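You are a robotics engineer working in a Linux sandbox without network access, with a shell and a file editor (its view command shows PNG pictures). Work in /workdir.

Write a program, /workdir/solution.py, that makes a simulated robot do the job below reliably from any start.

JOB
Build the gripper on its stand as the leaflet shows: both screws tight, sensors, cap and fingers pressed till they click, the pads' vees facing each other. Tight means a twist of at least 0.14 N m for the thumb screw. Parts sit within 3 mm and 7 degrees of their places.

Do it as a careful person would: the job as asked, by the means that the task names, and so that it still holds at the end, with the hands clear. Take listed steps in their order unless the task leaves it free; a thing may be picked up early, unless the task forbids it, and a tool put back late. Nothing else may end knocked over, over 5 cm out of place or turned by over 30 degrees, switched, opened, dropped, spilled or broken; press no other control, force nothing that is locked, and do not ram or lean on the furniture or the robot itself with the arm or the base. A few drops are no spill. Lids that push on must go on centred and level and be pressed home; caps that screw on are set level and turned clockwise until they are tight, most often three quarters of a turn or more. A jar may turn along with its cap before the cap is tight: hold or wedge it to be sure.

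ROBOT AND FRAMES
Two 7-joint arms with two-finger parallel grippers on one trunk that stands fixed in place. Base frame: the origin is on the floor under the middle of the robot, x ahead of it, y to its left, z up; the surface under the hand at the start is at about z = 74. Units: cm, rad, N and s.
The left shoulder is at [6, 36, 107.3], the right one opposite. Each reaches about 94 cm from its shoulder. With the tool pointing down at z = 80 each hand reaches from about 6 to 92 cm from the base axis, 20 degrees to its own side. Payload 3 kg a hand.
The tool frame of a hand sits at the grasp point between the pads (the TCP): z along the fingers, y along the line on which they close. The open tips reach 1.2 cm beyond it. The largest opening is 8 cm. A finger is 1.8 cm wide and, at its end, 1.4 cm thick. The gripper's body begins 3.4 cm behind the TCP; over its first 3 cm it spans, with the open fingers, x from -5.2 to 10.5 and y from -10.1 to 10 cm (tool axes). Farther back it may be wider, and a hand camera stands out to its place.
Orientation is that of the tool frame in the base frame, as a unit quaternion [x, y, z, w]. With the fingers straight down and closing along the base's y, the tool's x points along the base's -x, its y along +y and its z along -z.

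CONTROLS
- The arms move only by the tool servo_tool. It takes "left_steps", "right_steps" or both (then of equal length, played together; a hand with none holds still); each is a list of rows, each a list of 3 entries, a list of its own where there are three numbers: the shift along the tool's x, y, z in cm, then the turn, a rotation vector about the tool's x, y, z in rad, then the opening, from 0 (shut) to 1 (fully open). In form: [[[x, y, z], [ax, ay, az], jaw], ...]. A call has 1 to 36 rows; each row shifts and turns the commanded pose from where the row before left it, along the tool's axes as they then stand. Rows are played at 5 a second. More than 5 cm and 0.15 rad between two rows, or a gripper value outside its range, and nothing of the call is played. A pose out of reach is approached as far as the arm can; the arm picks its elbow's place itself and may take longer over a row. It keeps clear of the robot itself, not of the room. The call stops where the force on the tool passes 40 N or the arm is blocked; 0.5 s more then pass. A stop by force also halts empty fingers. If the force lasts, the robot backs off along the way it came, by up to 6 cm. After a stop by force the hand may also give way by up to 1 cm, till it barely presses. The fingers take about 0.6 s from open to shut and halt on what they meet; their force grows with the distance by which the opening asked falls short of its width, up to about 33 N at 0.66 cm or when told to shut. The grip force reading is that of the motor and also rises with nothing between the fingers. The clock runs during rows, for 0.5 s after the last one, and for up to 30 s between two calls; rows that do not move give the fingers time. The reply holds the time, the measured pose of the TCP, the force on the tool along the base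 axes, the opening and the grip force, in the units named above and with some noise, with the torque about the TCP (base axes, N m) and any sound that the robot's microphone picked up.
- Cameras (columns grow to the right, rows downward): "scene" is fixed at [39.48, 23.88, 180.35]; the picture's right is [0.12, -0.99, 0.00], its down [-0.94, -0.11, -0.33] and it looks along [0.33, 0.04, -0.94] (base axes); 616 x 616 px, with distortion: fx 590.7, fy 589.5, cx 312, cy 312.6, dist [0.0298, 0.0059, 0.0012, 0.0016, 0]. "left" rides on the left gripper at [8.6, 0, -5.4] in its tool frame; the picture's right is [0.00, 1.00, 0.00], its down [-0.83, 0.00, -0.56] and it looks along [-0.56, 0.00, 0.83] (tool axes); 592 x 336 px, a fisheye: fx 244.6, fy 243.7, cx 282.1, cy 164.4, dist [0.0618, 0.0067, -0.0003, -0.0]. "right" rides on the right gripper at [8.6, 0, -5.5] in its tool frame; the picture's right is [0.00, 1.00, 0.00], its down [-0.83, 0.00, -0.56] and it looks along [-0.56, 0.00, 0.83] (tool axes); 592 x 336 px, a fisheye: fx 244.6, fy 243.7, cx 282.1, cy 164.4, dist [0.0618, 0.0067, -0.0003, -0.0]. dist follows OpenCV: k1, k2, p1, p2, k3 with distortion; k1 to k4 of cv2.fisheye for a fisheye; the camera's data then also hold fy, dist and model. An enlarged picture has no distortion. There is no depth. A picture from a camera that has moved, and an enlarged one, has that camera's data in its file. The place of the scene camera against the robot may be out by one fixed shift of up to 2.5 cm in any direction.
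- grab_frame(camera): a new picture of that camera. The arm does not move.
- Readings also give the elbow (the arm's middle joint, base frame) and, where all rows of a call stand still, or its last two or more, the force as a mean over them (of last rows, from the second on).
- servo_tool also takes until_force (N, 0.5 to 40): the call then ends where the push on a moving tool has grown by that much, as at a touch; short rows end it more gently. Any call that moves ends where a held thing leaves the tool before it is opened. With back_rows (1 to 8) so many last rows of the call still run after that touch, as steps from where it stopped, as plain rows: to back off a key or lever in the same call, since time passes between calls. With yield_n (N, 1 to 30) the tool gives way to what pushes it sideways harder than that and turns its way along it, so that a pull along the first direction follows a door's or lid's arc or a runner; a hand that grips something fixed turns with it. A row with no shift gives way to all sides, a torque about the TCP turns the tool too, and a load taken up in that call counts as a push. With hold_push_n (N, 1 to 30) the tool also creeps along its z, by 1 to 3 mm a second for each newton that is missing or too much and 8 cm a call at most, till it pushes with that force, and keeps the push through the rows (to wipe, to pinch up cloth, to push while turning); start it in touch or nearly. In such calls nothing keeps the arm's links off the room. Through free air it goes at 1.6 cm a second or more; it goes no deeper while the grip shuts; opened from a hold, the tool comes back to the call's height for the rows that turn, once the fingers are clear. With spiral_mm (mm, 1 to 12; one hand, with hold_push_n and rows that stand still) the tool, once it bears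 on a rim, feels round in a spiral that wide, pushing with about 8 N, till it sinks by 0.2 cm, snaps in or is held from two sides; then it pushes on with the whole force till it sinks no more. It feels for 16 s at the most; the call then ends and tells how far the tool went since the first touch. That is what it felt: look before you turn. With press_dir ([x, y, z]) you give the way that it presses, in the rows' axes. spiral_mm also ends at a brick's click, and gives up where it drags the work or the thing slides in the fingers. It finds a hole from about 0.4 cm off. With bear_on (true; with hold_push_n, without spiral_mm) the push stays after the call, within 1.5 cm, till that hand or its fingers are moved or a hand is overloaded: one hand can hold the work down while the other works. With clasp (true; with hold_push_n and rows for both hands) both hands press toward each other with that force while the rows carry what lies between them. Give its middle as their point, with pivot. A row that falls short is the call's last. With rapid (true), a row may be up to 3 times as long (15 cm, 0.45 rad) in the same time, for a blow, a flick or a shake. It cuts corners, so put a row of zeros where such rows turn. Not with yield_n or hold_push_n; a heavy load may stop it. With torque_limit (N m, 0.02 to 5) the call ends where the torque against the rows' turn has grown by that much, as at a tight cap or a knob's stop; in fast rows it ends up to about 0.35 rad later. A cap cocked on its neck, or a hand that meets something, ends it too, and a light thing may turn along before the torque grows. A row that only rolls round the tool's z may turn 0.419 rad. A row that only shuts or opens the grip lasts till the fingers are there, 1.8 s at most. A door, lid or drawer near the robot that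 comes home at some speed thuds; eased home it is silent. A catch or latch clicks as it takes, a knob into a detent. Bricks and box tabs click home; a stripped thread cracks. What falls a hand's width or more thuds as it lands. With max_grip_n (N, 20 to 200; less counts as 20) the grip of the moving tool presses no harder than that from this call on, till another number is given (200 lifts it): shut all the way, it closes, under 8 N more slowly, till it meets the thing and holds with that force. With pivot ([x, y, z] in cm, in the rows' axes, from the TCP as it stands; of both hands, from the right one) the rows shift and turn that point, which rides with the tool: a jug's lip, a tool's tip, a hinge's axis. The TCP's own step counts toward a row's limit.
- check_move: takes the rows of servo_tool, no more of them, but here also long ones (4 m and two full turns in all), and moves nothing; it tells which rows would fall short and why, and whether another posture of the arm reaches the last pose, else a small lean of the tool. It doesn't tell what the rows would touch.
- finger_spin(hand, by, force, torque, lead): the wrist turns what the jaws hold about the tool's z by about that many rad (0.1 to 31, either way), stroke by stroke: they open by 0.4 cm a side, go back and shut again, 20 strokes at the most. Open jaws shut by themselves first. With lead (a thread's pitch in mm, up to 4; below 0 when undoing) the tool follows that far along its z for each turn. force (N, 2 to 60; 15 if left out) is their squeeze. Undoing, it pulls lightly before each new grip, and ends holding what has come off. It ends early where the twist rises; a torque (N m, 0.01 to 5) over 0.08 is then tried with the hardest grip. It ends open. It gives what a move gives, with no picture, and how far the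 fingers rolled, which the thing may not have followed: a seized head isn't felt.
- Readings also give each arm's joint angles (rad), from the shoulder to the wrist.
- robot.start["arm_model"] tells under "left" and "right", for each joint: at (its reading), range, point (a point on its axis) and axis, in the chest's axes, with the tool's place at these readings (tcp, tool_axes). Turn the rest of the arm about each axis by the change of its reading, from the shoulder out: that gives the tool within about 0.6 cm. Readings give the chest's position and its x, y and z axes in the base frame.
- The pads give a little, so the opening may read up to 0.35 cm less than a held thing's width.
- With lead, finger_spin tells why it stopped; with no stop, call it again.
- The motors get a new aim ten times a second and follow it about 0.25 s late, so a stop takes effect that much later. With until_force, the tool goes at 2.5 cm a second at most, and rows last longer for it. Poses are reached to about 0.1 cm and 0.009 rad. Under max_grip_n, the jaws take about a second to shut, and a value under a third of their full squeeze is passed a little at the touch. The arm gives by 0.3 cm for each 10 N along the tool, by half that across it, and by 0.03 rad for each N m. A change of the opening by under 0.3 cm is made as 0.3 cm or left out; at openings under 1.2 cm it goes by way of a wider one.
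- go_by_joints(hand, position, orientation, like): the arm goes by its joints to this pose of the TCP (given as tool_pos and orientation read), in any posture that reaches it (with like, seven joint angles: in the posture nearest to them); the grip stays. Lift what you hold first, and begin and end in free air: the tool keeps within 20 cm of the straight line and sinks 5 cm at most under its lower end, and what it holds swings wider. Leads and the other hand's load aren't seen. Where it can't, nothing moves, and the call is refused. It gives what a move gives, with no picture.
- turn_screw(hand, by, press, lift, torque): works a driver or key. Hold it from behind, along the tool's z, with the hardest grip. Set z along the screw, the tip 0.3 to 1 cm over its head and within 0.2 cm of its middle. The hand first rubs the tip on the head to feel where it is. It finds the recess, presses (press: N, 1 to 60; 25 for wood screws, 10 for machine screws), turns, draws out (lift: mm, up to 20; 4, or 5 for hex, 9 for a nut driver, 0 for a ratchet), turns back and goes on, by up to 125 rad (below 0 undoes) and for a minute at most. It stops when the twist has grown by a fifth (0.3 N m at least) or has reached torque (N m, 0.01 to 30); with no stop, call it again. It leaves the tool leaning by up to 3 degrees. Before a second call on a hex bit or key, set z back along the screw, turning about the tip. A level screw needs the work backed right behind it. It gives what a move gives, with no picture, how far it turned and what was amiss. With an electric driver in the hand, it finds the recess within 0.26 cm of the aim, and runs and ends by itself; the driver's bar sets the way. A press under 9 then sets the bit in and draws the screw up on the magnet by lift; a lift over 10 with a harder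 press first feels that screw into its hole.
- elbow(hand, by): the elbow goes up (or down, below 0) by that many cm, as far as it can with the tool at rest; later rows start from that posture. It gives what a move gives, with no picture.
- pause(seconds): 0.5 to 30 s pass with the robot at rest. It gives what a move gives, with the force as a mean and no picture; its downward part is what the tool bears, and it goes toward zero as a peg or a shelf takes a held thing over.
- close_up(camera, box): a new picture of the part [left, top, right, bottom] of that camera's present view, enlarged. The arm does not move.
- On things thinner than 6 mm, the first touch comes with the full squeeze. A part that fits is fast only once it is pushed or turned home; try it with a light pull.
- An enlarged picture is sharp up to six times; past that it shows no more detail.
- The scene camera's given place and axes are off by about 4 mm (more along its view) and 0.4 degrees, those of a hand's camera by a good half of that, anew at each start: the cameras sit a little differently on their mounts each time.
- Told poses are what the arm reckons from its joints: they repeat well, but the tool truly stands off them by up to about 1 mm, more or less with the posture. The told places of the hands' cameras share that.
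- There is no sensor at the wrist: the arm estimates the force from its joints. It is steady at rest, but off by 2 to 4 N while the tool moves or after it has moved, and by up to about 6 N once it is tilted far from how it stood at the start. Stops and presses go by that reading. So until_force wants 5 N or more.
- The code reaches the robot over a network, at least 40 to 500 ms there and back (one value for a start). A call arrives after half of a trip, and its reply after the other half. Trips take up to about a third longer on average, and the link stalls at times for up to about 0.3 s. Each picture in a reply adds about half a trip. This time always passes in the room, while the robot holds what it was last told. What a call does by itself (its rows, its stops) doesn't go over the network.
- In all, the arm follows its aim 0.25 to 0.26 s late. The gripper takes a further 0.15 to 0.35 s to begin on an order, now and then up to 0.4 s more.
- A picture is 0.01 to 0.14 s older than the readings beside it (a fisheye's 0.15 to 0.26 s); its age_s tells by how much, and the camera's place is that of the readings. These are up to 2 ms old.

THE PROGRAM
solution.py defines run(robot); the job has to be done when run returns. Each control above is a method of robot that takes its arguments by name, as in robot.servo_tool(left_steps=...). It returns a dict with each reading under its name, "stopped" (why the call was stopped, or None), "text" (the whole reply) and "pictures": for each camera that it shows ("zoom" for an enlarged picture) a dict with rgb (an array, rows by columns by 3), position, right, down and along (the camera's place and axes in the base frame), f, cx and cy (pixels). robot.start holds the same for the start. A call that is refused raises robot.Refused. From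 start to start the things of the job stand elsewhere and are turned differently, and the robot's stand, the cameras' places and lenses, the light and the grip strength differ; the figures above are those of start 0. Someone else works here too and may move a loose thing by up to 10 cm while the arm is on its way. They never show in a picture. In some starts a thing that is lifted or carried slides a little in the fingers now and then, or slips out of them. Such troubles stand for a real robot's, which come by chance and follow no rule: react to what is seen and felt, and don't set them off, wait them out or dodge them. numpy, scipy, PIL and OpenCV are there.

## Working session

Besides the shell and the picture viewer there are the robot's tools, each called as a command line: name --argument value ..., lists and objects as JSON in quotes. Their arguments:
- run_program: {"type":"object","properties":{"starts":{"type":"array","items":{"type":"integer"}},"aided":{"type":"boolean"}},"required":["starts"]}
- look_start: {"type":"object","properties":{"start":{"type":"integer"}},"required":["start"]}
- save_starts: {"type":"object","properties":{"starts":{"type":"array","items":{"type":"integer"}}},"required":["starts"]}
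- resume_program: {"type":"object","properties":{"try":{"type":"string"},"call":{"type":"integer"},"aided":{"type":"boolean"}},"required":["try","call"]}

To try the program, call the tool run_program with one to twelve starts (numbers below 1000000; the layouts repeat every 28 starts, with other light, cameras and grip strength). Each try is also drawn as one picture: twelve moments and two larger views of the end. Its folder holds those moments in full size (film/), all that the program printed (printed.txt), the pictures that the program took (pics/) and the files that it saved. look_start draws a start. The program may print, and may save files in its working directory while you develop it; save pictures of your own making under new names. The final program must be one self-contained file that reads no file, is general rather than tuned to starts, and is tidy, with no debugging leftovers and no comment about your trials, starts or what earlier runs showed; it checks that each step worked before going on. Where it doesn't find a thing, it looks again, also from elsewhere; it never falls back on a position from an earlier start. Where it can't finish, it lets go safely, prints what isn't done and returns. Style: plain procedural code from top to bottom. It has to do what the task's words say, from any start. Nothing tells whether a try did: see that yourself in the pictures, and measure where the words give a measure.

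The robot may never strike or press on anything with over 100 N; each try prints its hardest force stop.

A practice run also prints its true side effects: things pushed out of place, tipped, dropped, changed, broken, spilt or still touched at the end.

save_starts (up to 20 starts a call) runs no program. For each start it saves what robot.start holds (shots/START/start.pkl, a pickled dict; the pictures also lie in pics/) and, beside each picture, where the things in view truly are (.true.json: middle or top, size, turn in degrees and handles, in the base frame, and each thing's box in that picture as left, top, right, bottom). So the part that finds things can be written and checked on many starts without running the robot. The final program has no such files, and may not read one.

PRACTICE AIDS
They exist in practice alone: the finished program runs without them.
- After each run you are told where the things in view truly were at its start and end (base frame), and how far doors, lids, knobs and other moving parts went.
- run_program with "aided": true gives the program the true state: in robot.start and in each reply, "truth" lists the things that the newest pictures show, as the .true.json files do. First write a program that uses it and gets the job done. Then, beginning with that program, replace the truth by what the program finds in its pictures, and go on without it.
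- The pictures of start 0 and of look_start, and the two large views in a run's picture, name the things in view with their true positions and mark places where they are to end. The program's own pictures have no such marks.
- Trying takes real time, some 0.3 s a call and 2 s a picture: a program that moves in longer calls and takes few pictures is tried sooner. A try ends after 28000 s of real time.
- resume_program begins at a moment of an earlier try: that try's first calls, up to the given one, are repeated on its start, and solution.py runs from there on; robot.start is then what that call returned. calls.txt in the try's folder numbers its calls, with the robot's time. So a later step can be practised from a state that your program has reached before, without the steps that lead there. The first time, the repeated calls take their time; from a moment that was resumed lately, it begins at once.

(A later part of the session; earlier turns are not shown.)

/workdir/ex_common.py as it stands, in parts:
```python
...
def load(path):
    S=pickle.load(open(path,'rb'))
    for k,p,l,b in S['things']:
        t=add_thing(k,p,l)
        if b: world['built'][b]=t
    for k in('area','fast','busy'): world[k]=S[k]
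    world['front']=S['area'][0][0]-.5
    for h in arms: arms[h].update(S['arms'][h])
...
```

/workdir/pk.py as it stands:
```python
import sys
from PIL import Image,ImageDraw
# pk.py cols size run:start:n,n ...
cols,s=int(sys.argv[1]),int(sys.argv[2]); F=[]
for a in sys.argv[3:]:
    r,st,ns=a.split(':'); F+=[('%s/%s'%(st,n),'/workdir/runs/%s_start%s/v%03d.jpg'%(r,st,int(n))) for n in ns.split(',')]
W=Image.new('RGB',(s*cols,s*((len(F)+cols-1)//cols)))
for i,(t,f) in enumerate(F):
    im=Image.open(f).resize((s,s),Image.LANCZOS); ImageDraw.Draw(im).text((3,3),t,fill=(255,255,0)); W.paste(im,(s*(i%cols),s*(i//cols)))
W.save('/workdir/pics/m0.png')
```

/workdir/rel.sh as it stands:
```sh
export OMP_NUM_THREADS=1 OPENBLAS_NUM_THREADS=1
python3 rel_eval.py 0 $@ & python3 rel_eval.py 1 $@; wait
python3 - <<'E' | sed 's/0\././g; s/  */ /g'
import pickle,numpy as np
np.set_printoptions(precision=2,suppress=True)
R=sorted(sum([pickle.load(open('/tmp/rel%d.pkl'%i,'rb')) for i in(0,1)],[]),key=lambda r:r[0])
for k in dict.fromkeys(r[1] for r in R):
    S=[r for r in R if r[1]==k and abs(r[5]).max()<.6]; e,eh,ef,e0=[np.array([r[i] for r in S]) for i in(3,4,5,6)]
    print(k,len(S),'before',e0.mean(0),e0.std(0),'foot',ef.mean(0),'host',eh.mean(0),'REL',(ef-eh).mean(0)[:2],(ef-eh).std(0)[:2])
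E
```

View /workdir/pics/m0.png

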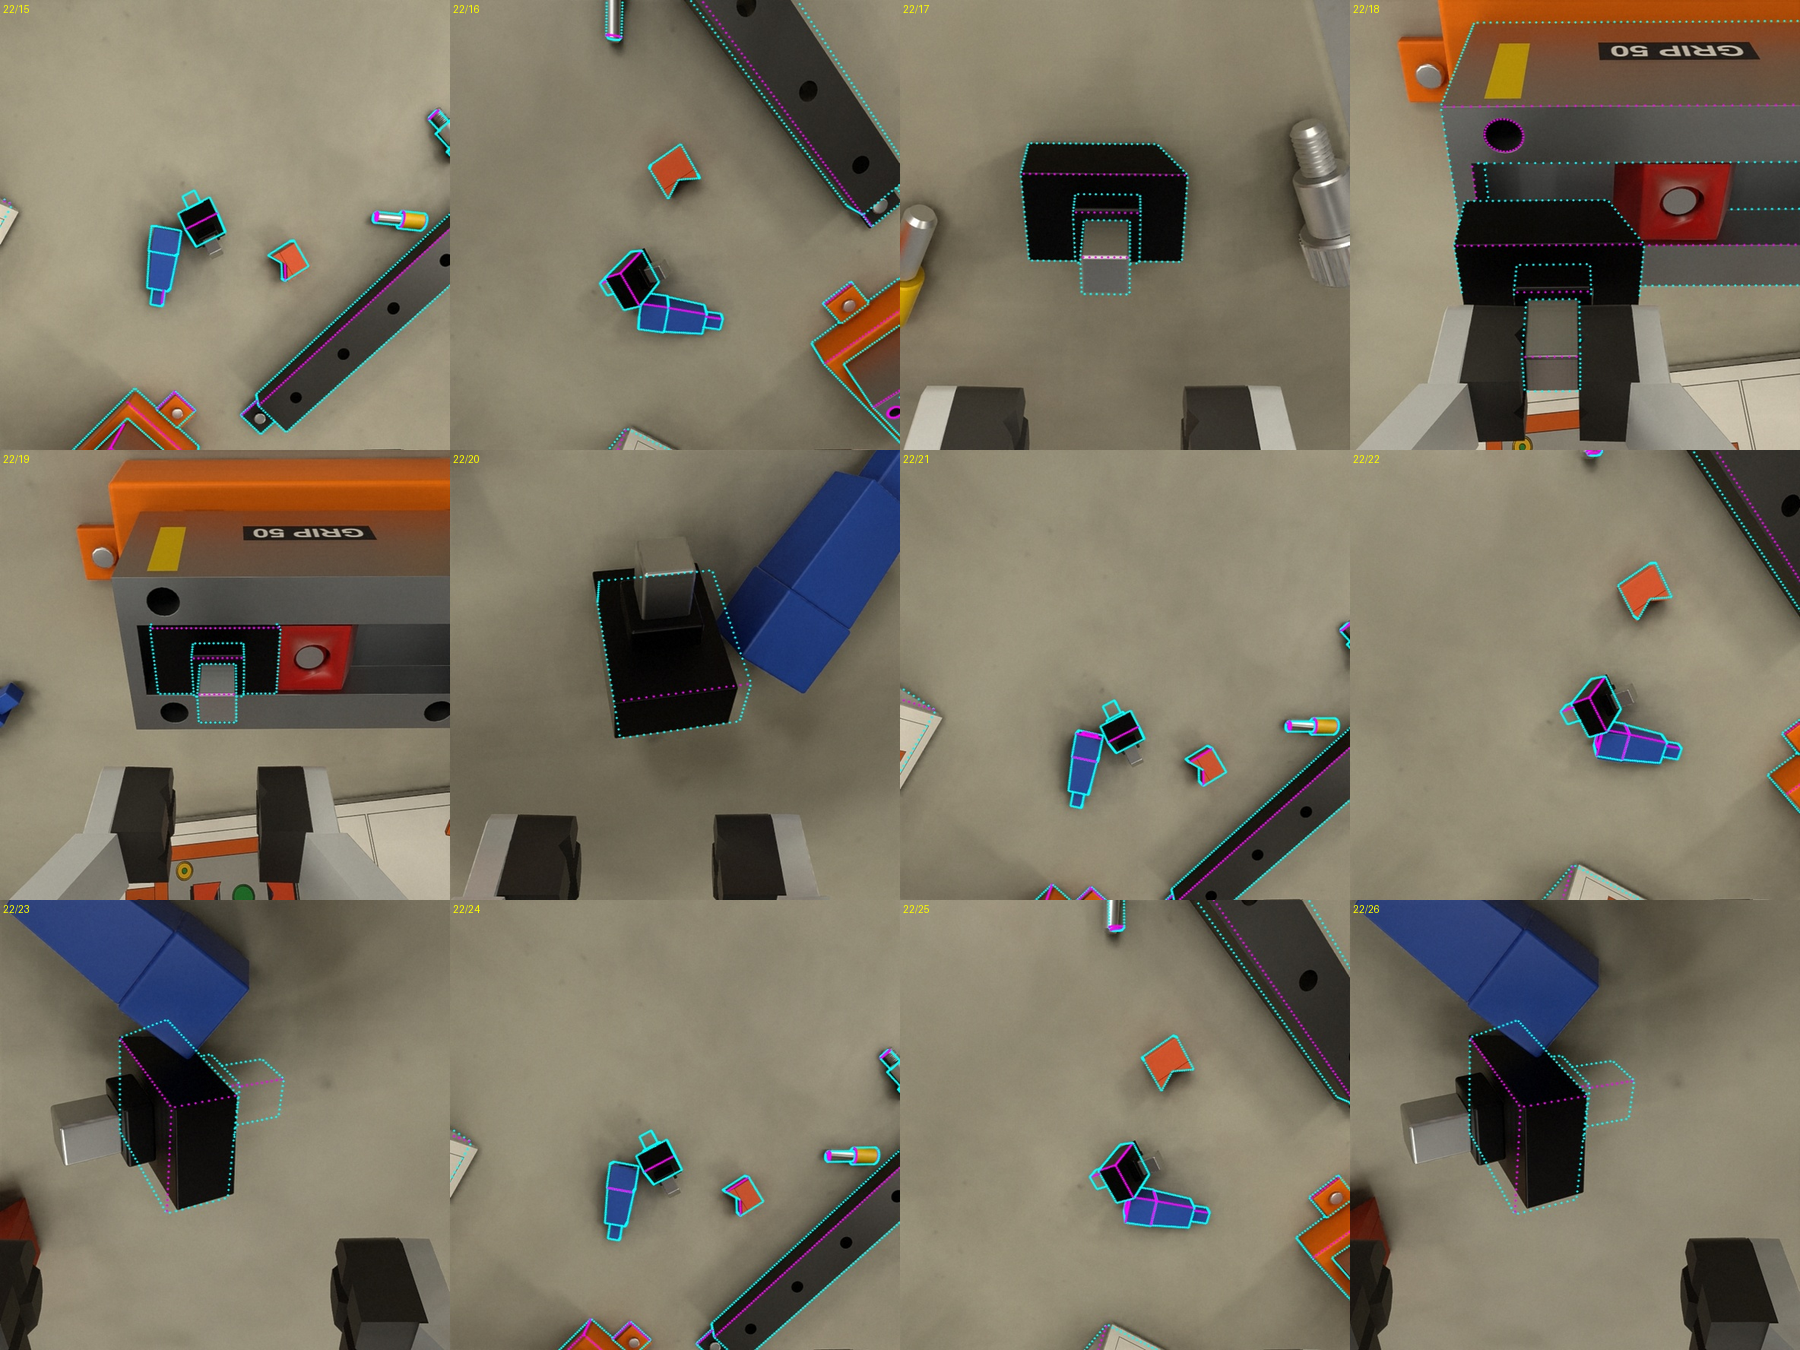

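```bash
cd /workdir && grep -n "" runs/028_start24/log.txt | sed -n '/finger left/,$p' | cut -d: -f2- | cut -c1-190 | tail -62; python3 pk.py 4 450 028:24:43,44,45,46,47,48,49,50,51,52,53,54
```

```text
273:43 >> finger left (finger 0 3.80 y 0 73)
275:43 look finger (.75) [-.04 -.19 -.03] TRUE ([ .02 -.02 .02] 94)
277:44 at part [-.04 .03 .01] False
278:44 width 1.68 1.75
281:44 in hand [-.01 .02 -.02] ray 0 -.72 (.45 .45) TRUE ([ .01 -.08 -.08] 1)
281:44 refit cover [ .02 -.01 0. ] -.27 .83 125
281:44 refit jaw [.09 .09 0. ] .02 .80 21
283:45 entry [ .03 -.03 1.62]
284:45 down [ .03 -.03 1.37] [-.2 -1.4 -.5] ['row 3 (left hand): FORCE']
285:45 spiral [-.04 -.61 .17] [ .2 -.8 .9] ['the left went: [-.08, -.59, -1.21]', 'row 4 (left hand): SANK']
289:45 refit cover [ .05 -.06 0. ] .41 .87 102
289:45 refit finger [-.2 .15 -0. ] -.29 .32 234
289:45 confirm finger .00 .10 [0. 0. 0.] TRUE ([-.25 -.38 .24] 0)
292:46 refit cover [-.03 -.05 .01] -.02 .98 146
292:46 refit finger [ .08 -.09 -0. ] -.30 .40 225
292:46 confirm finger .31 .10 [ .05 -.09 -0. ] TRUE ([-.23 -.33 .23] 0)
295:47 refit cover [ .05 .09 -0. ] -.11 .93 150
295:47 refit finger [-.23 -.09 -0. ] -.27 .34 203
295:47 confirm finger .00 .10 [0. 0. 0.] TRUE ([-.27 -.41 .23] 0)
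295:48 !! SETBACK the finger is not in its seat [76.05 22.2 90.23]
301:50 refit finger [-.39 .09 0. ] .42 .51 218
301:50 refit finger [ .01 -.1 0. ] 1.25 .41 208
301:50 in seat? (.47 .30) TRUE ([-.27 -.41 .23] 0)
314:50 missing ['finger']
314:50 >> moving the finger left (finger 0 3.80 y 0 -93) [79.6 42.05]
317:50 look finger (.80) [-.03 -.1 -.02] TRUE ([.09 .02 .11] 94)
319:51 at part [.07 .01 .03] False
320:51 width 1.68 1.75
326:51 >> finger left (finger 0 3.80 y 0 73)
328:51 look finger (.75) [-.07 .14 -.04] TRUE ([ .07 -.14 .01] 94)
330:52 at part [ .08 0. -.01] False
331:52 width 1.68 1.75
335:52 in hand [0. .01 .06] ray 0 .62 (.14 .14) TRUE ([.01 .01 .04] 16)
335:52 refit cover [-.01 -.09 0. ] -.09 .76 116
335:52 refit jaw [ .16 -.02 0. ] .02 .15 43
337:53 entry [-.02 -.14 1.83]
338:53 down [.06 .26 1.9 ] [-.4 4.7 -.3] ['row 3 (left hand): FORCE']
339:53 spiral [.04 1.18 .99] [-1.1 -1. .1] ['the left went: [-.04, .97, -.91]', 'row 4 (left hand): SANK']
343:53 in hand [.07 .01 .07] ray 0 12.15 (.13 .31) TRUE ([ .06 -.06 .08] 20)
343:53 refit cover [-.13 -.12 -0. ] 1.30 .53 140
343:53 refit jaw [.16 .13 0. ] -.01 .09 38
345:54 entry [ .12 -.07 1.95]
346:54 down [.15 .36 1.73] [-.5 3.3 -1.4] ['row 3 (left hand): FORCE']
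347:54 spiral [.22 1.34 1.36] [-.8 .6 7.4] ['the left went: [.0, 1.0, -.37]']
351:54 in hand [.16 .02 .05] ray 0 20.16 (-.06 .47) TRUE ([ .12 -.07 -.04] 20)
351:54 refit cover [-.04 -.24 0. ] -1.26 .62 142
351:54 refit jaw [0. 0. 0.] -.00 .00 0
353:55 entry [ .05 -.16 1.91]
354:55 down [.09 .37 1.38] [ .6 3.8 -1.1] ['row 3 (left hand): FORCE']
355:55 spiral [.19 1.47 .98] [ .1 -2.6 5.7] ['the left went: [.03, 1.13, -.38]']
356:55 !! SETBACK the finger does not go in [72.24 23.17 88.53]
358:55 ** servo_tool ['heard: snap'] row 21 (left hand): the arm was blocked (hand on something outside); the commanded pose is now the measured one
358:55 !! SETBACK the left hand met something [80.15 6.42 80.39]
360:55 ** servo_tool [] row 4 (left hand): the arm was blocked (hand on something outside); the commanded pose is now the measured one
360:55 !! SETBACK the left hand met something [80.01 6.47 80.34]
362:55 ** servo_tool [] row 4 (left hand): the arm was blocked (hand on something outside); the commanded pose is now the measured one
362:55 !! SETBACK the left hand met something [80.37 6.42 80.52]
364:55 ** servo_tool [] row 5 (left hand): the arm was blocked (hand on something outside); the commanded pose is now the measured one
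364:55 !! SETBACK the left hand met something [80.49 6.51 80.48]
366:55 ** servo_tool [] row 4 (left hand): the arm was blocked (hand on something outside); the commanded pose is now the measured one
366:55 !! SETBACK the left hand met something [80.52 6.55 80.42]
367:55 ** servo_tool [] row 2 (left hand): the arm was blocked (hand on something outside); the commanded pose is now the measured one
```

View /workdir/pics/m0.png

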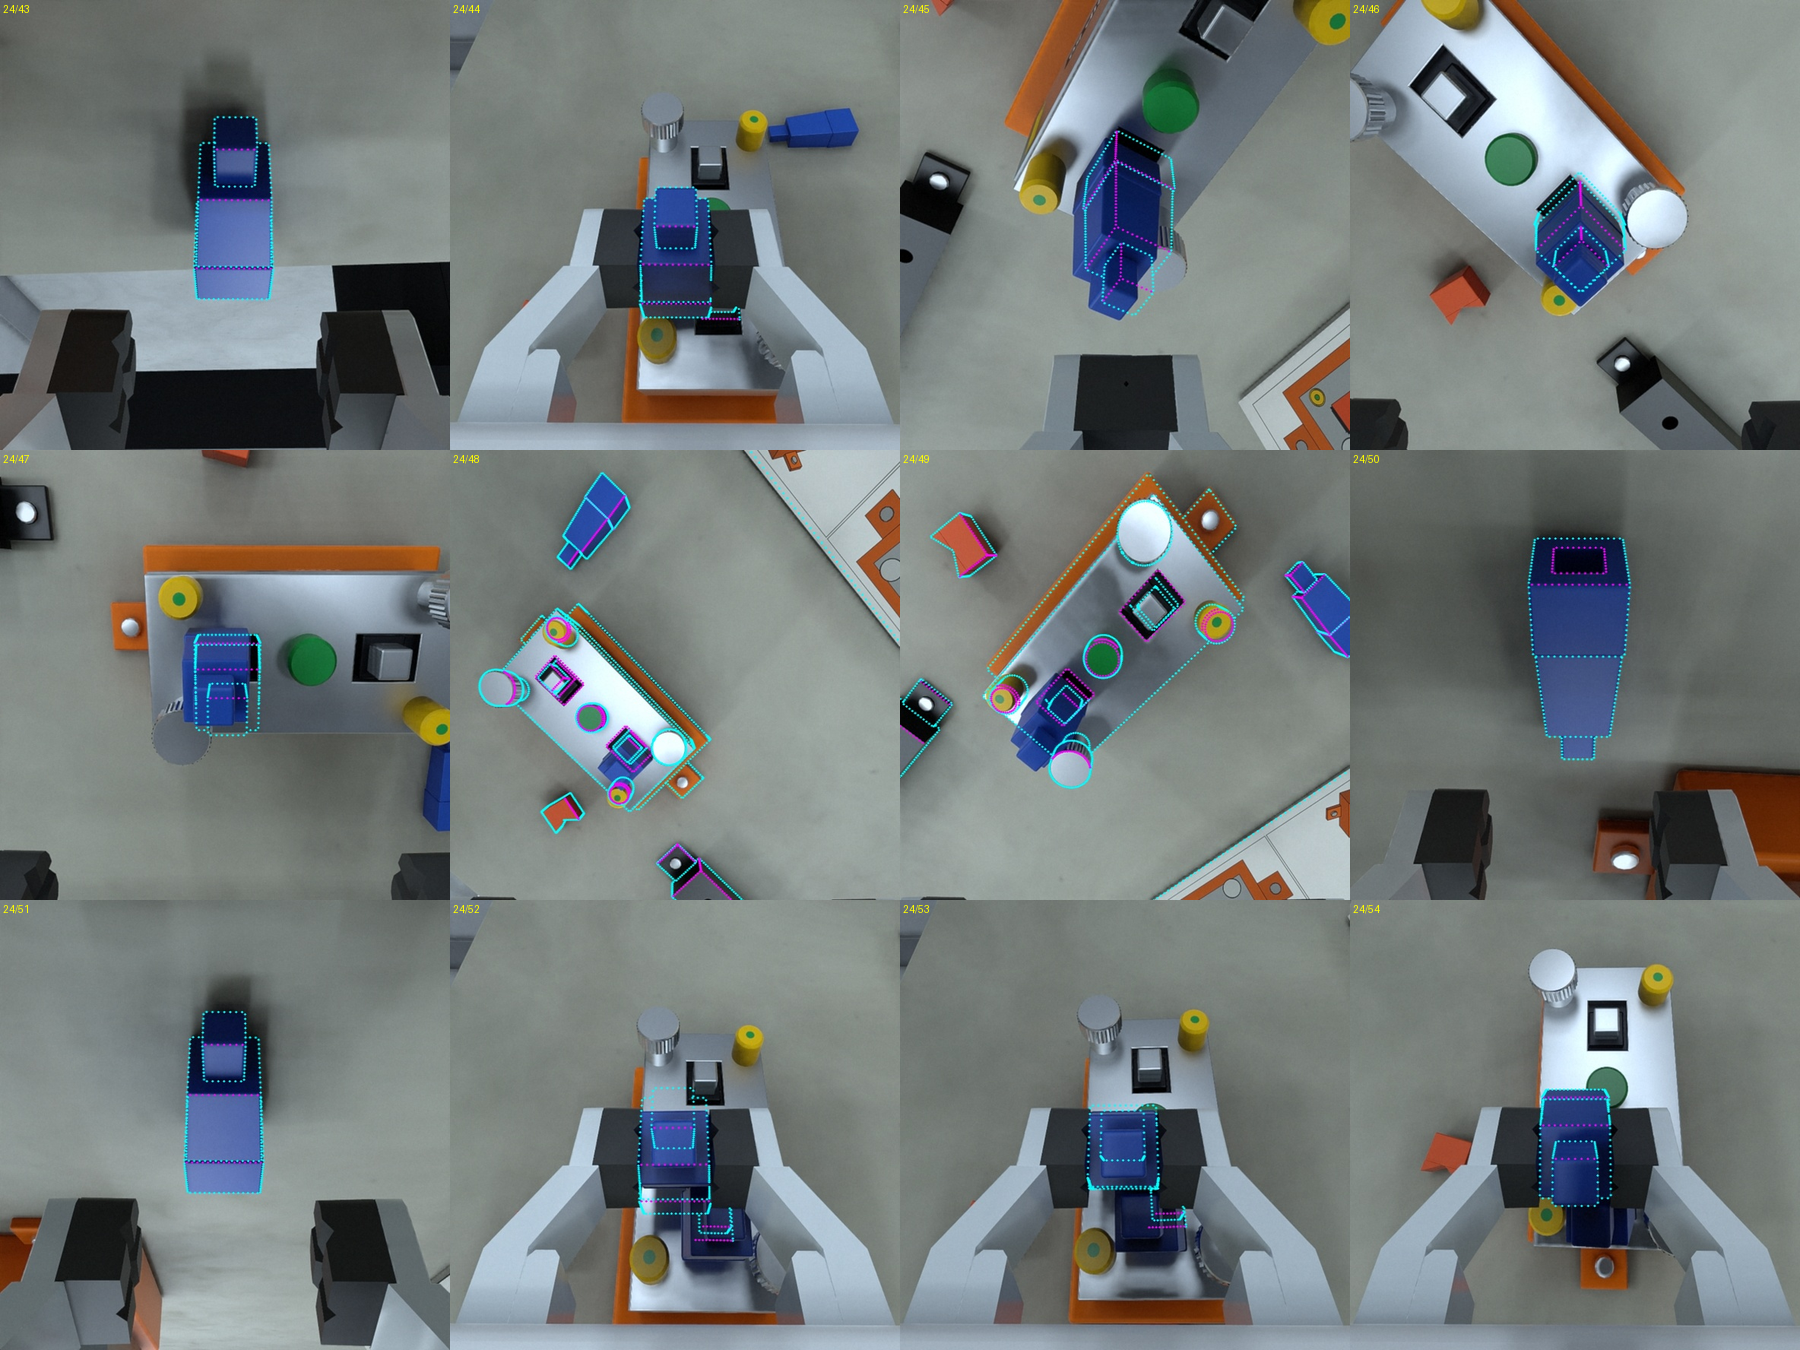

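```bash
cd /workdir && grep -n "" runs/028_start21/log.txt | sed -n '/pad /,$p' | cut -d: -f2- | cut -c1-190 | grep -v "refit cover" | tail -52 | head -42; python3 pk.py 4 450 028:21:54,55,56,57,58,59,60,61
```

```text
335:52 drawn [-1.2 -5.2 .3] 2.18
338:52 refit pad [-.02 -.23 -.01] -.32 .92 98
338:52 confirm pad .92 0 [-.02 -.22 -0. ] TRUE ([-.07 -.35 0. ] 0)
338:53 out .22 53 TRUE ([-.05 -.13 0. ] 0) ([-.1 -.19 -.01] 0)
342:53 drawn [-.7 -4.4 1.9] 2.18
345:53 refit pad [ .03 -.23 -0. ] -.17 .90 98
345:53 confirm pad .90 0 [ .03 -.22 -0. ] TRUE ([-.06 -.38 -0. ] 0)
345:54 >> pad left (pad .20 1.00 y 0 0)
346:54 untangle right [-140. 39. 122. 147. -37. 63. 9.]
349:54 look pad (.92) [-.03 -.15 -.04] TRUE ([-.1 -.03 .02] 0)
351:55 at part [-.04 .03 .03] False
352:55 width 2.18 2.20
356:55 in hand [-.01 -.03 -0. ] ray 0 1.30 (.52 .52) TRUE ([-.04 -.04 -.02] 1)
356:55 refit finger [ .11 .06 -0. ] -.27 .71 203
357:56 entry [-.03 .02 1.73]
358:56 down [ .08 -.03 1.32] [-1. -.1 -.5] ['row 4 (left hand): FORCE']
359:56 spiral [-.05 -.51 .04] [-.2 -.8 .6] ['the left went: [-.13, -.46, -1.28]', 'row 4 (left hand): SANK']
362:56 refit pad [-.03 -.04 0. ] .13 .42 98
362:56 confirm pad .38 0 [-.03 -.04 0. ] TRUE ([-0. -.47 -0. ] 0)
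365:57 refit pad [-.01 .13 -0. ] .03 .42 98
365:57 confirm pad .32 0 [-.01 .13 -0. ] TRUE ([-.01 -.51 0. ] 0)
368:58 refit pad [-.02 .16 -0. ] -.00 .42 98
368:58 confirm pad .32 0 [-.02 .16 -0. ] TRUE ([-.01 -.49 .01] 0)
368:59 !! SETBACK the pad is not in its seat [71.88 4.05 90.24]
374:61 refit pad [-.08 -.18 -0. ] -.63 .54 99
374:61 refit pad [ .02 .03 -0. ] .31 .39 104
374:61 in seat? (.52 .30) TRUE ([-.01 -.49 .01] 0)
374:61 missing []
375:61 refit pad [-.02 .04 -0. ] -.44 .37 104
375:61 confirm pad .29 0 [-.03 .04 -0. ] TRUE ([-.08 -.54 .01] 0)
378:62 refit pad [ .01 .17 -0. ] -.58 .40 98
378:62 confirm pad .31 0 [ .01 .17 -0. ] TRUE ([ 0. -.51 .02] 0)
381:63 refit pad [-0. .18 -0. ] -.36 .41 98
381:63 confirm pad .31 0 [-.01 .17 -0. ] TRUE ([-0. -.49 .03] 0)
381:64 !! SETBACK the pad is not in its seat [71.9 4.06 90.29]
387:66 refit pad [-.04 .02 -0. ] -.00 .53 99
387:66 refit pad [ .05 .02 -0. ] .23 .36 104
387:66 in seat? (.48 .28) TRUE ([-0. -.49 .03] 0)
400:66 missing ['pad']
400:66 !! SETBACK no pad is to be seen [ 73.69 -42.62 100.38]
406:68 in seat? () TRUE ([-0. -.49 .03] 0)
419:68 missing ['pad']
```

View /workdir/pics/m0.png

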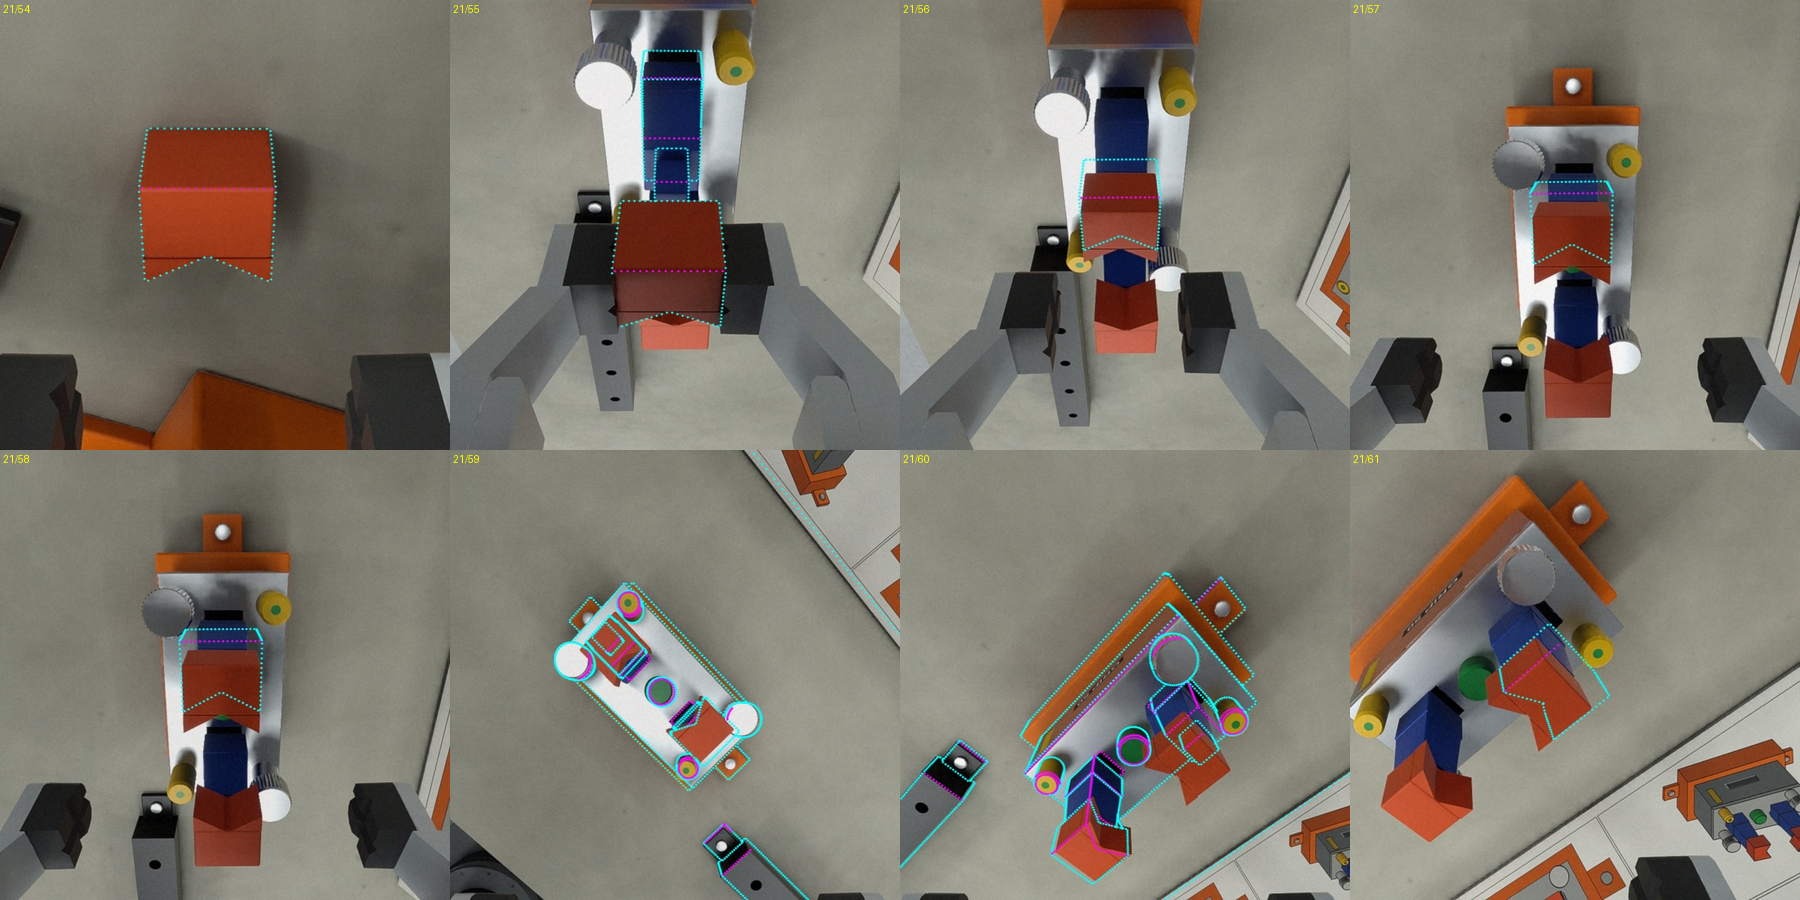

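```bash
cd /workdir && grep -n "" runs/028_start21/log.txt | sed -n '/>> finger /,$p' | cut -d: -f2- | cut -c1-170 | grep -v "look\|at part\|width" | head -62; grep -h "out \|drawn" runs/028_start{2,17,25,27}/log.txt | cut -c1-150; bash rel.sh 028 | tail -15
```

```text
264:42 >> finger right (finger 0 3.80 y 0 73)
274:43 in hand [ 0. -.05 -.02] ray 0 -.91 (.51 .51) TRUE ([ .06 -.04 -.02] 1)
274:43 refit cover [ .12 .05 -0. ] .05 .94 117
274:43 refit jaw [ .02 -.01 0. ] .05 .33 31
276:44 entry [.08 .03 1.68]
277:44 down [.05 .04 .17] [-.1 -2.3 1. ] []
282:44 refit cover [.09 .06 .01] -.24 .81 173
282:44 refit finger [.06 .12 .01] .16 .85 225
282:44 confirm finger .84 .10 [.05 .16 0. ] TRUE ([-.05 0. .14] 0)
284:45 ** servo_tool ['heard: snap'] 
284:45 press [.1 .1 .12] [-5.5 -2.5 22. ] ['heard: snap']
285:45 >> moving the finger left (finger 0 2.95 z 0 -97) [64.15 25. ]
296:46 >> finger left (finger 0 3.80 y 0 73)
305:47 in hand [-.01 .01 -.03] ray 0 -.72 (.52 .52) TRUE ([ .1 -.01 0. ] 1)
305:47 refit cover [-.02 -.1 -0. ] .64 .88 94
305:47 refit jaw [-.03 .04 -0. ] .04 .57 31
307:48 entry [-.04 .01 1.61]
308:48 down [-.01 -.04 1.05] [-1.1 -2.3 .1] ['row 4 (left hand): FORCE']
309:48 spiral [-.38 -.47 -.05] [11.2 -2.2 6.5] ['the left went: [-.41, -.43, -.07]']
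314:48 refit cover [-.14 -.05 -0. ] .31 .83 166
314:48 refit finger [-.22 .11 0. ] -.11 .56 213
314:48 confirm finger .51 .10 [-.18 0. -0. ] TRUE ([-.01 -.37 .14] 0)
316:49 ** servo_tool ['heard: snap'] 
316:49 press [ .09 -.11 .04] [-4.7 1.1 21.1] ['heard: snap']
317:49 >> pad right (pad .20 1.00 y 0 0)
326:50 in hand [-0. -.04 -.07] ray 0 .35 (.61 .61) TRUE ([.06 .01 .02] 0)
326:50 refit cover [.11 .22 .01] -.25 .65 90
326:50 refit finger [-.04 -.3 0. ] .18 .87 209
327:51 entry [.02 .08 1.76]
328:51 down [ .05 -.06 .1 ] [-.7 -1.9 6.3] []
331:51 refit cover [-.02 .09 0. ] .24 .64 143
331:51 refit pad [ .02 -.12 -0. ] -.53 .91 98
331:51 confirm pad .91 0 [ .02 -.11 -0. ] TRUE ([-.05 -.23 -0. ] 0)
331:52 out .25 53 TRUE ([-.07 -.12 -0. ] 0) ([-.09 -.22 -.02] 0)
335:52 drawn [-1.2 -5.2 .3] 2.18
338:52 refit cover [ 0. -.02 -0. ] -.03 .69 150
338:52 refit pad [-.02 -.23 -.01] -.32 .92 98
338:52 confirm pad .92 0 [-.02 -.22 -0. ] TRUE ([-.07 -.35 0. ] 0)
338:53 out .22 53 TRUE ([-.05 -.13 0. ] 0) ([-.1 -.19 -.01] 0)
342:53 drawn [-.7 -4.4 1.9] 2.18
345:53 refit cover [.01 .03 0. ] .03 .66 149
345:53 refit pad [ .03 -.23 -0. ] -.17 .90 98
345:53 confirm pad .90 0 [ .03 -.22 -0. ] TRUE ([-.06 -.38 -0. ] 0)
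345:54 >> pad left (pad .20 1.00 y 0 0)
346:54 untangle right [-140. 39. 122. 147. -37. 63. 9.]
356:55 in hand [-.01 -.03 -0. ] ray 0 1.30 (.52 .52) TRUE ([-.04 -.04 -.02] 1)
356:55 refit cover [-.12 -.29 -0. ] -.04 .82 134
356:55 refit finger [ .11 .06 -0. ] -.27 .71 203
357:56 entry [-.03 .02 1.73]
358:56 down [ .08 -.03 1.32] [-1. -.1 -.5] ['row 4 (left hand): FORCE']
359:56 spiral [-.05 -.51 .04] [-.2 -.8 .6] ['the left went: [-.13, -.46, -1.28]', 'row 4 (left hand): SANK']
362:56 refit cover [-.03 -.06 -.01] .06 .84 147
362:56 refit pad [-.03 -.04 0. ] .13 .42 98
362:56 confirm pad .38 0 [-.03 -.04 0. ] TRUE ([-0. -.47 -0. ] 0)
365:57 refit cover [ .02 .03 -.01] .33 .88 138
365:57 refit pad [-.01 .13 -0. ] .03 .42 98
365:57 confirm pad .32 0 [-.01 .13 -0. ] TRUE ([-.01 -.51 0. ] 0)
368:58 refit cover [-0. -.02 -.01] -.11 .90 135
368:58 refit pad [-.02 .16 -0. ] -.00 .42 98
368:58 confirm pad .32 0 [-.02 .16 -0. ] TRUE ([-.01 -.49 .01] 0)
368:59 !! SETBACK the pad is not in its seat [71.88 4.05 90.24]
374:61 refit pad [-.08 -.18 -0. ] -.63 .54 99
368:57 out .09 36 TRUE ([.08 .19 .07] 0) ([.1 .16 .06] 0)
372:57 drawn [-1. .2 2.6] 2.18
375:58 out .04 0 TRUE ([-0. .19 .08] 0) ([.07 .21 .07] 0)
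401:62 out -.06 0 TRUE ([ .09 -.01 .08] 0) ([ .12 -.04 .07] 0)
372:57 out .19 36 TRUE ([-.13 -.01 .04] 0) ([-.08 -.02 .03] 0)
376:57 drawn [ .1 -1.8 -.7] 2.16
379:58 out .16 36 TRUE ([ .05 -0. .04] 0) ([-.01 .01 .03] 0)
383:58 drawn [-2.2 -1.1 .3] 2.16
400:62 out -.15 0 TRUE ([-.08 -.11 .06] 0) ([-.08 -.12 .05] 0)
345:56 out -.20 0 TRUE ([ .03 -.03 .07] 0) ([.03 .03 .06] 0)
360:59 out .29 51 TRUE ([-.09 -.03 .07] 0) ([-.08 -.01 .06] 0)
365:59 drawn [-4.3 5.6 3.9] 2.18
368:60 out .24 51 TRUE ([.02 .12 .08] 0) ([.03 .09 .07] 0)
372:60 drawn [.1 4.8 .4] 2.18
258:42 !! SETBACK the sensor slipped out of the fingers [64.38 .73 86.62]
362:58 out -.08 0 TRUE ([ .04 -.08 .03] 0) ([-.01 -.15 .02] 0)
376:61 out .11 53 TRUE ([-.01 -.08 .01] 0) ([-.08 -.16 .01] 0)
381:61 drawn [-1.6 2.6 1.3] 2.17
384:62 out .06 0 TRUE ([-.02 .01 .01] 0) ([-.06 -.02 .01] 0)
piston 9 before [ .03 -.03 .02] [.04 .03 .03] foot [ .05 -.03 -.02] host [ .07 -.02 .03] REL [-.02 -.01] [.06 .03]
bush 10 before [-.01 -.01 .02] [.04 .05 .04] foot [-. -.03 .01] host [ .06 -.02 .04] REL [-.07 -.01] [.08 .05]
wedge 9 before [ .07 -. .08] [.06 .03 .04] foot [ .08 -.03 .06] host [-.01 -.03 .04] REL [.09 . ] [.05 .02]
jaw 17 before [ .08 -.01 .02] [.05 .04 .11] foot [ .08 -.05 .03] host [ .05 -.02 .04] REL [ .03 -.03] [.1 .07]
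cover 6 before [.12 .01 .1 ] [.07 .03 .06] foot [ .1 -. .07] host [ . -.01 .05] REL [.1 .01] [.06 .05]
screw 11 before [-.01 .02 -.01] [.06 .07 .07] foot [.01 .02 . ] host [-.01 .01 .04] REL [.02 .01] [.05 .07]
cap 4 before [ .02 -.01 .03] [.09 .04 .06] foot [ .03 -. .02] host [ .03 -.04 .03] REL [.01 .04] [.09 .07]
sensor 12 before [.05 . .04] [.05 .04 .06] foot [.02 . .04] host [.02 . .04] REL [-. -.] [.04 .06]
finger 12 before [. . .03] [.03 .06 .04] foot [-.04 .03 .03] host [.07 .08 .03] REL [-.11 -.05] [.15 .14]
pad 10 before [ .04 -. .04] [.09 .06 .04] foot [ .07 -.05 -.01] host [ .06 -.03 .08] REL [ .01 -.02] [.16 .16]
```

```bash
cd /workdir; python3 - <<'E'
import json
t=json.load(open('shots/0/pics/000_scene.true.json'))
print(t.keys())
for x in t['things'][:6]: print(x)
E
```

```text
dict_keys(['time_s', 'things'])
{'name': 'gripper housing', 'centre': [81.6, 56.0, 76.4], 'size': [11.0, 5.6, 4.8], 'yaw': -125.0, 'tilt': 0, 'foot_top_z': [74.0, 78.8], 'box': [136, 235, 203, 300]}
{'name': 'steel piston', 'centre': [78.2, 12.5, 75.8], 'size': [2.0, 2.0, 3.6], 'yaw': 32.0, 'tilt': 0, 'foot_top_z': [74.0, 77.6], 'box': [391, 305, 402, 318]}
{'name': 'brass bush', 'centre': [71.6, 36.9, 74.5], 'size': [2.4, 2.4, 1.0], 'yaw': -73.0, 'tilt': 0, 'foot_top_z': [74.0, 75.0], 'box': [257, 326, 270, 339]}
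{'name': 'red wedge', 'centre': [81.0, 19.4, 74.6], 'size': [3.2, 2.4, 1.3], 'yaw': 98.0, 'tilt': 0, 'foot_top_z': [74.0, 75.3], 'box': [353, 287, 370, 302]}
{'name': 'base jaw', 'centre': [74.3, 6.9, 75.6], 'size': [3.7, 2.5, 3.3], 'yaw': -61.0, 'tilt': 0, 'foot_top_z': [74.0, 77.3], 'box': [414, 326, 438, 345]}
{'name': 'orange vee pad', 'centre': [59.2, -7.1, 74.9], 'size': [2.0, 2.2, 1.8], 'yaw': 48.0, 'tilt': 0, 'foot_top_z': [74.0, 75.8], 'box': [492, 417, 512, 436]}
```

View /workdir/start0/pics/000_scene.png

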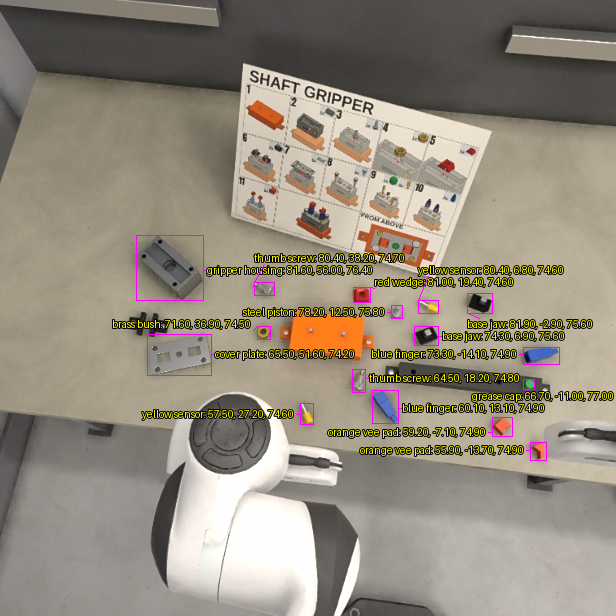

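```bash
cd /workdir && cat src/10_geom.py | sed -n 1,175p
```

```text
import re
from functools import lru_cache

import cv2
import numpy as np
from scipy import ndimage
from scipy.spatial import cKDTree
from scipy.spatial.transform import Rotation

# ------------------------------------------------------------------ frames
# Poses are 4x4 matrices, lengths are in cm.

X, Y, Z = np.eye(3)
inv = np.linalg.inv


def frame(pos=(0, 0, 0), rot=None):
    pose = np.eye(4)
    pose[:3, 3] = pos
    if rot is not None:
        pose[:3, :3] = rot
    return pose


def shift(x=0.0, y=0.0, z=0.0):
    return frame((x, y, z))


def turn(axis, degrees):
    return frame(rot=Rotation.from_rotvec(np.radians(degrees) * np.asarray(axis, float)).as_matrix())


def twist(values):
    """Pose from a shift and a rotation vector."""
    return frame(values[:3], cv2.Rodrigues(np.array(values[3:6], float))[0])


def rotvec(pose):
    return Rotation.from_matrix(pose[:3, :3]).as_rotvec()


def apply(pose, points):
    return np.asarray(points, float) @ pose[:3, :3].T + pose[:3, 3]


def unit(v):
    return v / np.maximum(np.linalg.norm(v, axis=-1, keepdims=True), 1e-9)


def angle_between(a, b):
    return np.degrees(np.arccos(np.clip(unit(a) @ unit(b), -1, 1)))


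def heading(v):
    return np.degrees(np.arctan2(v[1], v[0]))


def wrap(degrees):
    return (degrees + 180) % 360 - 180


def ramp(values, low, high):
    return np.clip((values - low) / (high - low), 0, 1)


def about(point, motion):
    """The same motion, centred on a point."""
    return frame(point) @ motion @ frame(-np.asarray(point))


def raised(pose, height):
    return shift(z=height) @ pose


def lean(pose):
    """Degrees by which the fingers of a hand point away from straight down."""
    return angle_between(pose[:3, 2], -Z)


# ------------------------------------------------------------------ shapes
# A shape is a set of convex solids, with points sampled along its edges and over its faces.


def rect(dx, dy, z, x=0.0, y=0.0):
    return np.array([[x + sx * dx / 2, y + sy * dy / 2, z] for sx, sy in ((-1, -1), (1, -1), (1, 1), (-1, 1))])


def circle(radius, z, x=0.0, y=0.0):
    a = np.linspace(0, 2 * np.pi, 36, endpoint=False)
    return np.c_[x + radius * np.cos(a), y + radius * np.sin(a), np.full(36, z)]


def box(colour, dx, dy, z0, z1, x=0.0, y=0.0):
    return colour, [rect(dx, dy, z0, x, y), rect(dx, dy, z1, x, y)]


def rod(colour, radius, z0, z1, below=0.0, above=0.0, x=0.0, y=0.0):
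    """Cylinder with optional chamfers."""
    profile = [(radius - below, z0)] * bool(below) + [(radius, z0 + below), (radius, z1 - above)]
    profile += [(radius - above, z1)] * bool(above)
    return colour, [circle(r, z, x, y) for r, z in profile]


def edge_samples(a, b, left, right, step):
    """Rows of point, tangent, the normals of the two faces that meet there and the length (in steps) it stands for."""
    n = int(np.ceil(np.linalg.norm(b - a) / step))
    s = (np.arange(n)[:, None] + 0.5) / n
    return np.c_[a + s * (b - a), np.tile(np.r_[unit(b - a), left, right, np.linalg.norm(b - a) / n / step], (n, 1))]


def inside(planes, points, margin=0.0):
    return (points @ planes[:, :3].T - planes[:, 3] < margin).all(1)


def skin_samples(rings, step):
    """Points all over the faces of a convex solid."""
    rings = rings[:, ::3] if rings.shape[1] > 12 else rings
    count = int(np.linalg.norm(rings - np.roll(rings, 1, 1), axis=2).max() / step) + 1
    rings = np.concatenate([rings + (np.roll(rings, -1, 1) - rings) * k / count for k in range(count)], 1)
    rings = [rings[0] * 0 + rings[0].mean(0), *rings, rings[-1] * 0 + rings[-1].mean(0)]
    points = np.vstack([np.linspace(a, b, int(np.linalg.norm(b - a, axis=1).max() / step) + 2).reshape(-1, 3)
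                        for a, b in zip(rings, rings[1:])])
    points = points[np.argsort(-np.linalg.norm(points - points.mean(0), axis=1))]
    return points[np.unique(np.round(points / step), axis=0, return_index=True)[1]]


def make_shape(lofts, rims=(), step=0.137):
    """lofts: (colour, rings from the bottom up); rims: (outline, normal) of holes and marks on a face."""
    solids, edges = [], []
    for colour, rings in lofts:
        rings = np.array(rings, float)
        levels, n = rings.shape[:2]
        sides = unit(np.cross(np.roll(rings, -1, 1)[:-1] - rings[:-1], rings[1:] - rings[:-1]))
        normals = np.concatenate([np.tile(-Z, (1, n, 1)), sides, np.tile(Z, (1, n, 1))])
        planes = np.c_[sides.reshape(-1, 3), (sides * rings[:-1]).sum(2).ravel()]
        planes = np.vstack([planes, np.r_[-Z, -rings[0, 0, 2]], np.r_[Z, rings[-1, 0, 2]]])
        solids.append({"colour": colour, "planes": planes, "corners": rings.reshape(-1, 3),
                       "skin": skin_samples(rings, 2.5 * step)})
        for k in range(levels):
            for i in range(n):
                edges.append(edge_samples(rings[k, i], rings[k, (i + 1) % n], normals[k, i], normals[k + 1, i], step))
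                if k + 1 < levels:
                    edges.append(edge_samples(rings[k, i], rings[k + 1, i], sides[k, i - 1], sides[k, i], step))
    edges = np.vstack(edges)
    seam = np.zeros(len(edges), bool)
    for solid in solids:
        p, a, b = edges[:, :3], 0.02 * edges[:, 6:9], 0.02 * edges[:, 9:12]
        across = inside(solid["planes"], p + a - b, -0.005) | inside(solid["planes"], p - a + b, -0.005)
        seam |= across & ~inside(solid["planes"], p + a + b)
    edges = edges[~seam]
    sharp = (edges[:, 6:9] * edges[:, 9:12]).sum(1) < 0.9
    marks = [edge_samples(a, b, normal, normal, step) for rim, normal in rims for a, b in zip(rim, np.roll(rim, -1, 0))]
    drawn = np.arange(len(edges) + sum(map(len, marks))) >= len(edges)
    edges = np.vstack([edges] + marks)
    corners = np.vstack([solid["corners"] for solid in solids])
    middle = (corners.min(0) + corners.max(0)) / 2
    return {"solids": solids, "edges": edges, "sharp": np.r_[sharp, drawn[drawn]], "drawn": drawn,
            "corners": corners, "skin": np.vstack([solid["skin"] for solid in solids]), "middle": middle,
            "size": np.ptp(corners, axis=0), "radius": np.linalg.norm(corners - middle, axis=1).max()}


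def line_shape(lines, normal, count):
    """A shape of bare lines that are seen from the side of the normal."""
    edges = np.vstack([edge_samples(a, b, normal, normal, np.linalg.norm(b - a) / (count - 0.1)) for a, b in lines])
    return {"solids": [], "edges": edges, "sharp": np.ones(len(edges), bool), "drawn": np.zeros(len(edges), bool),
            "middle": np.zeros(3), "radius": 0}


def ray_entry(planes, eye, points, shrink=0.0):
    """Share of the way from eye to each point at which a convex solid is entered (inf if it is missed)."""
    slope = (points - eye) @ planes[:, :3].T
    room = planes[:, 3] - shrink - planes[:, :3] @ eye
    with np.errstate(divide="ignore", invalid="ignore"):
        t = room / slope
    enter = np.where(slope < 0, t, -np.inf).max(1)
```

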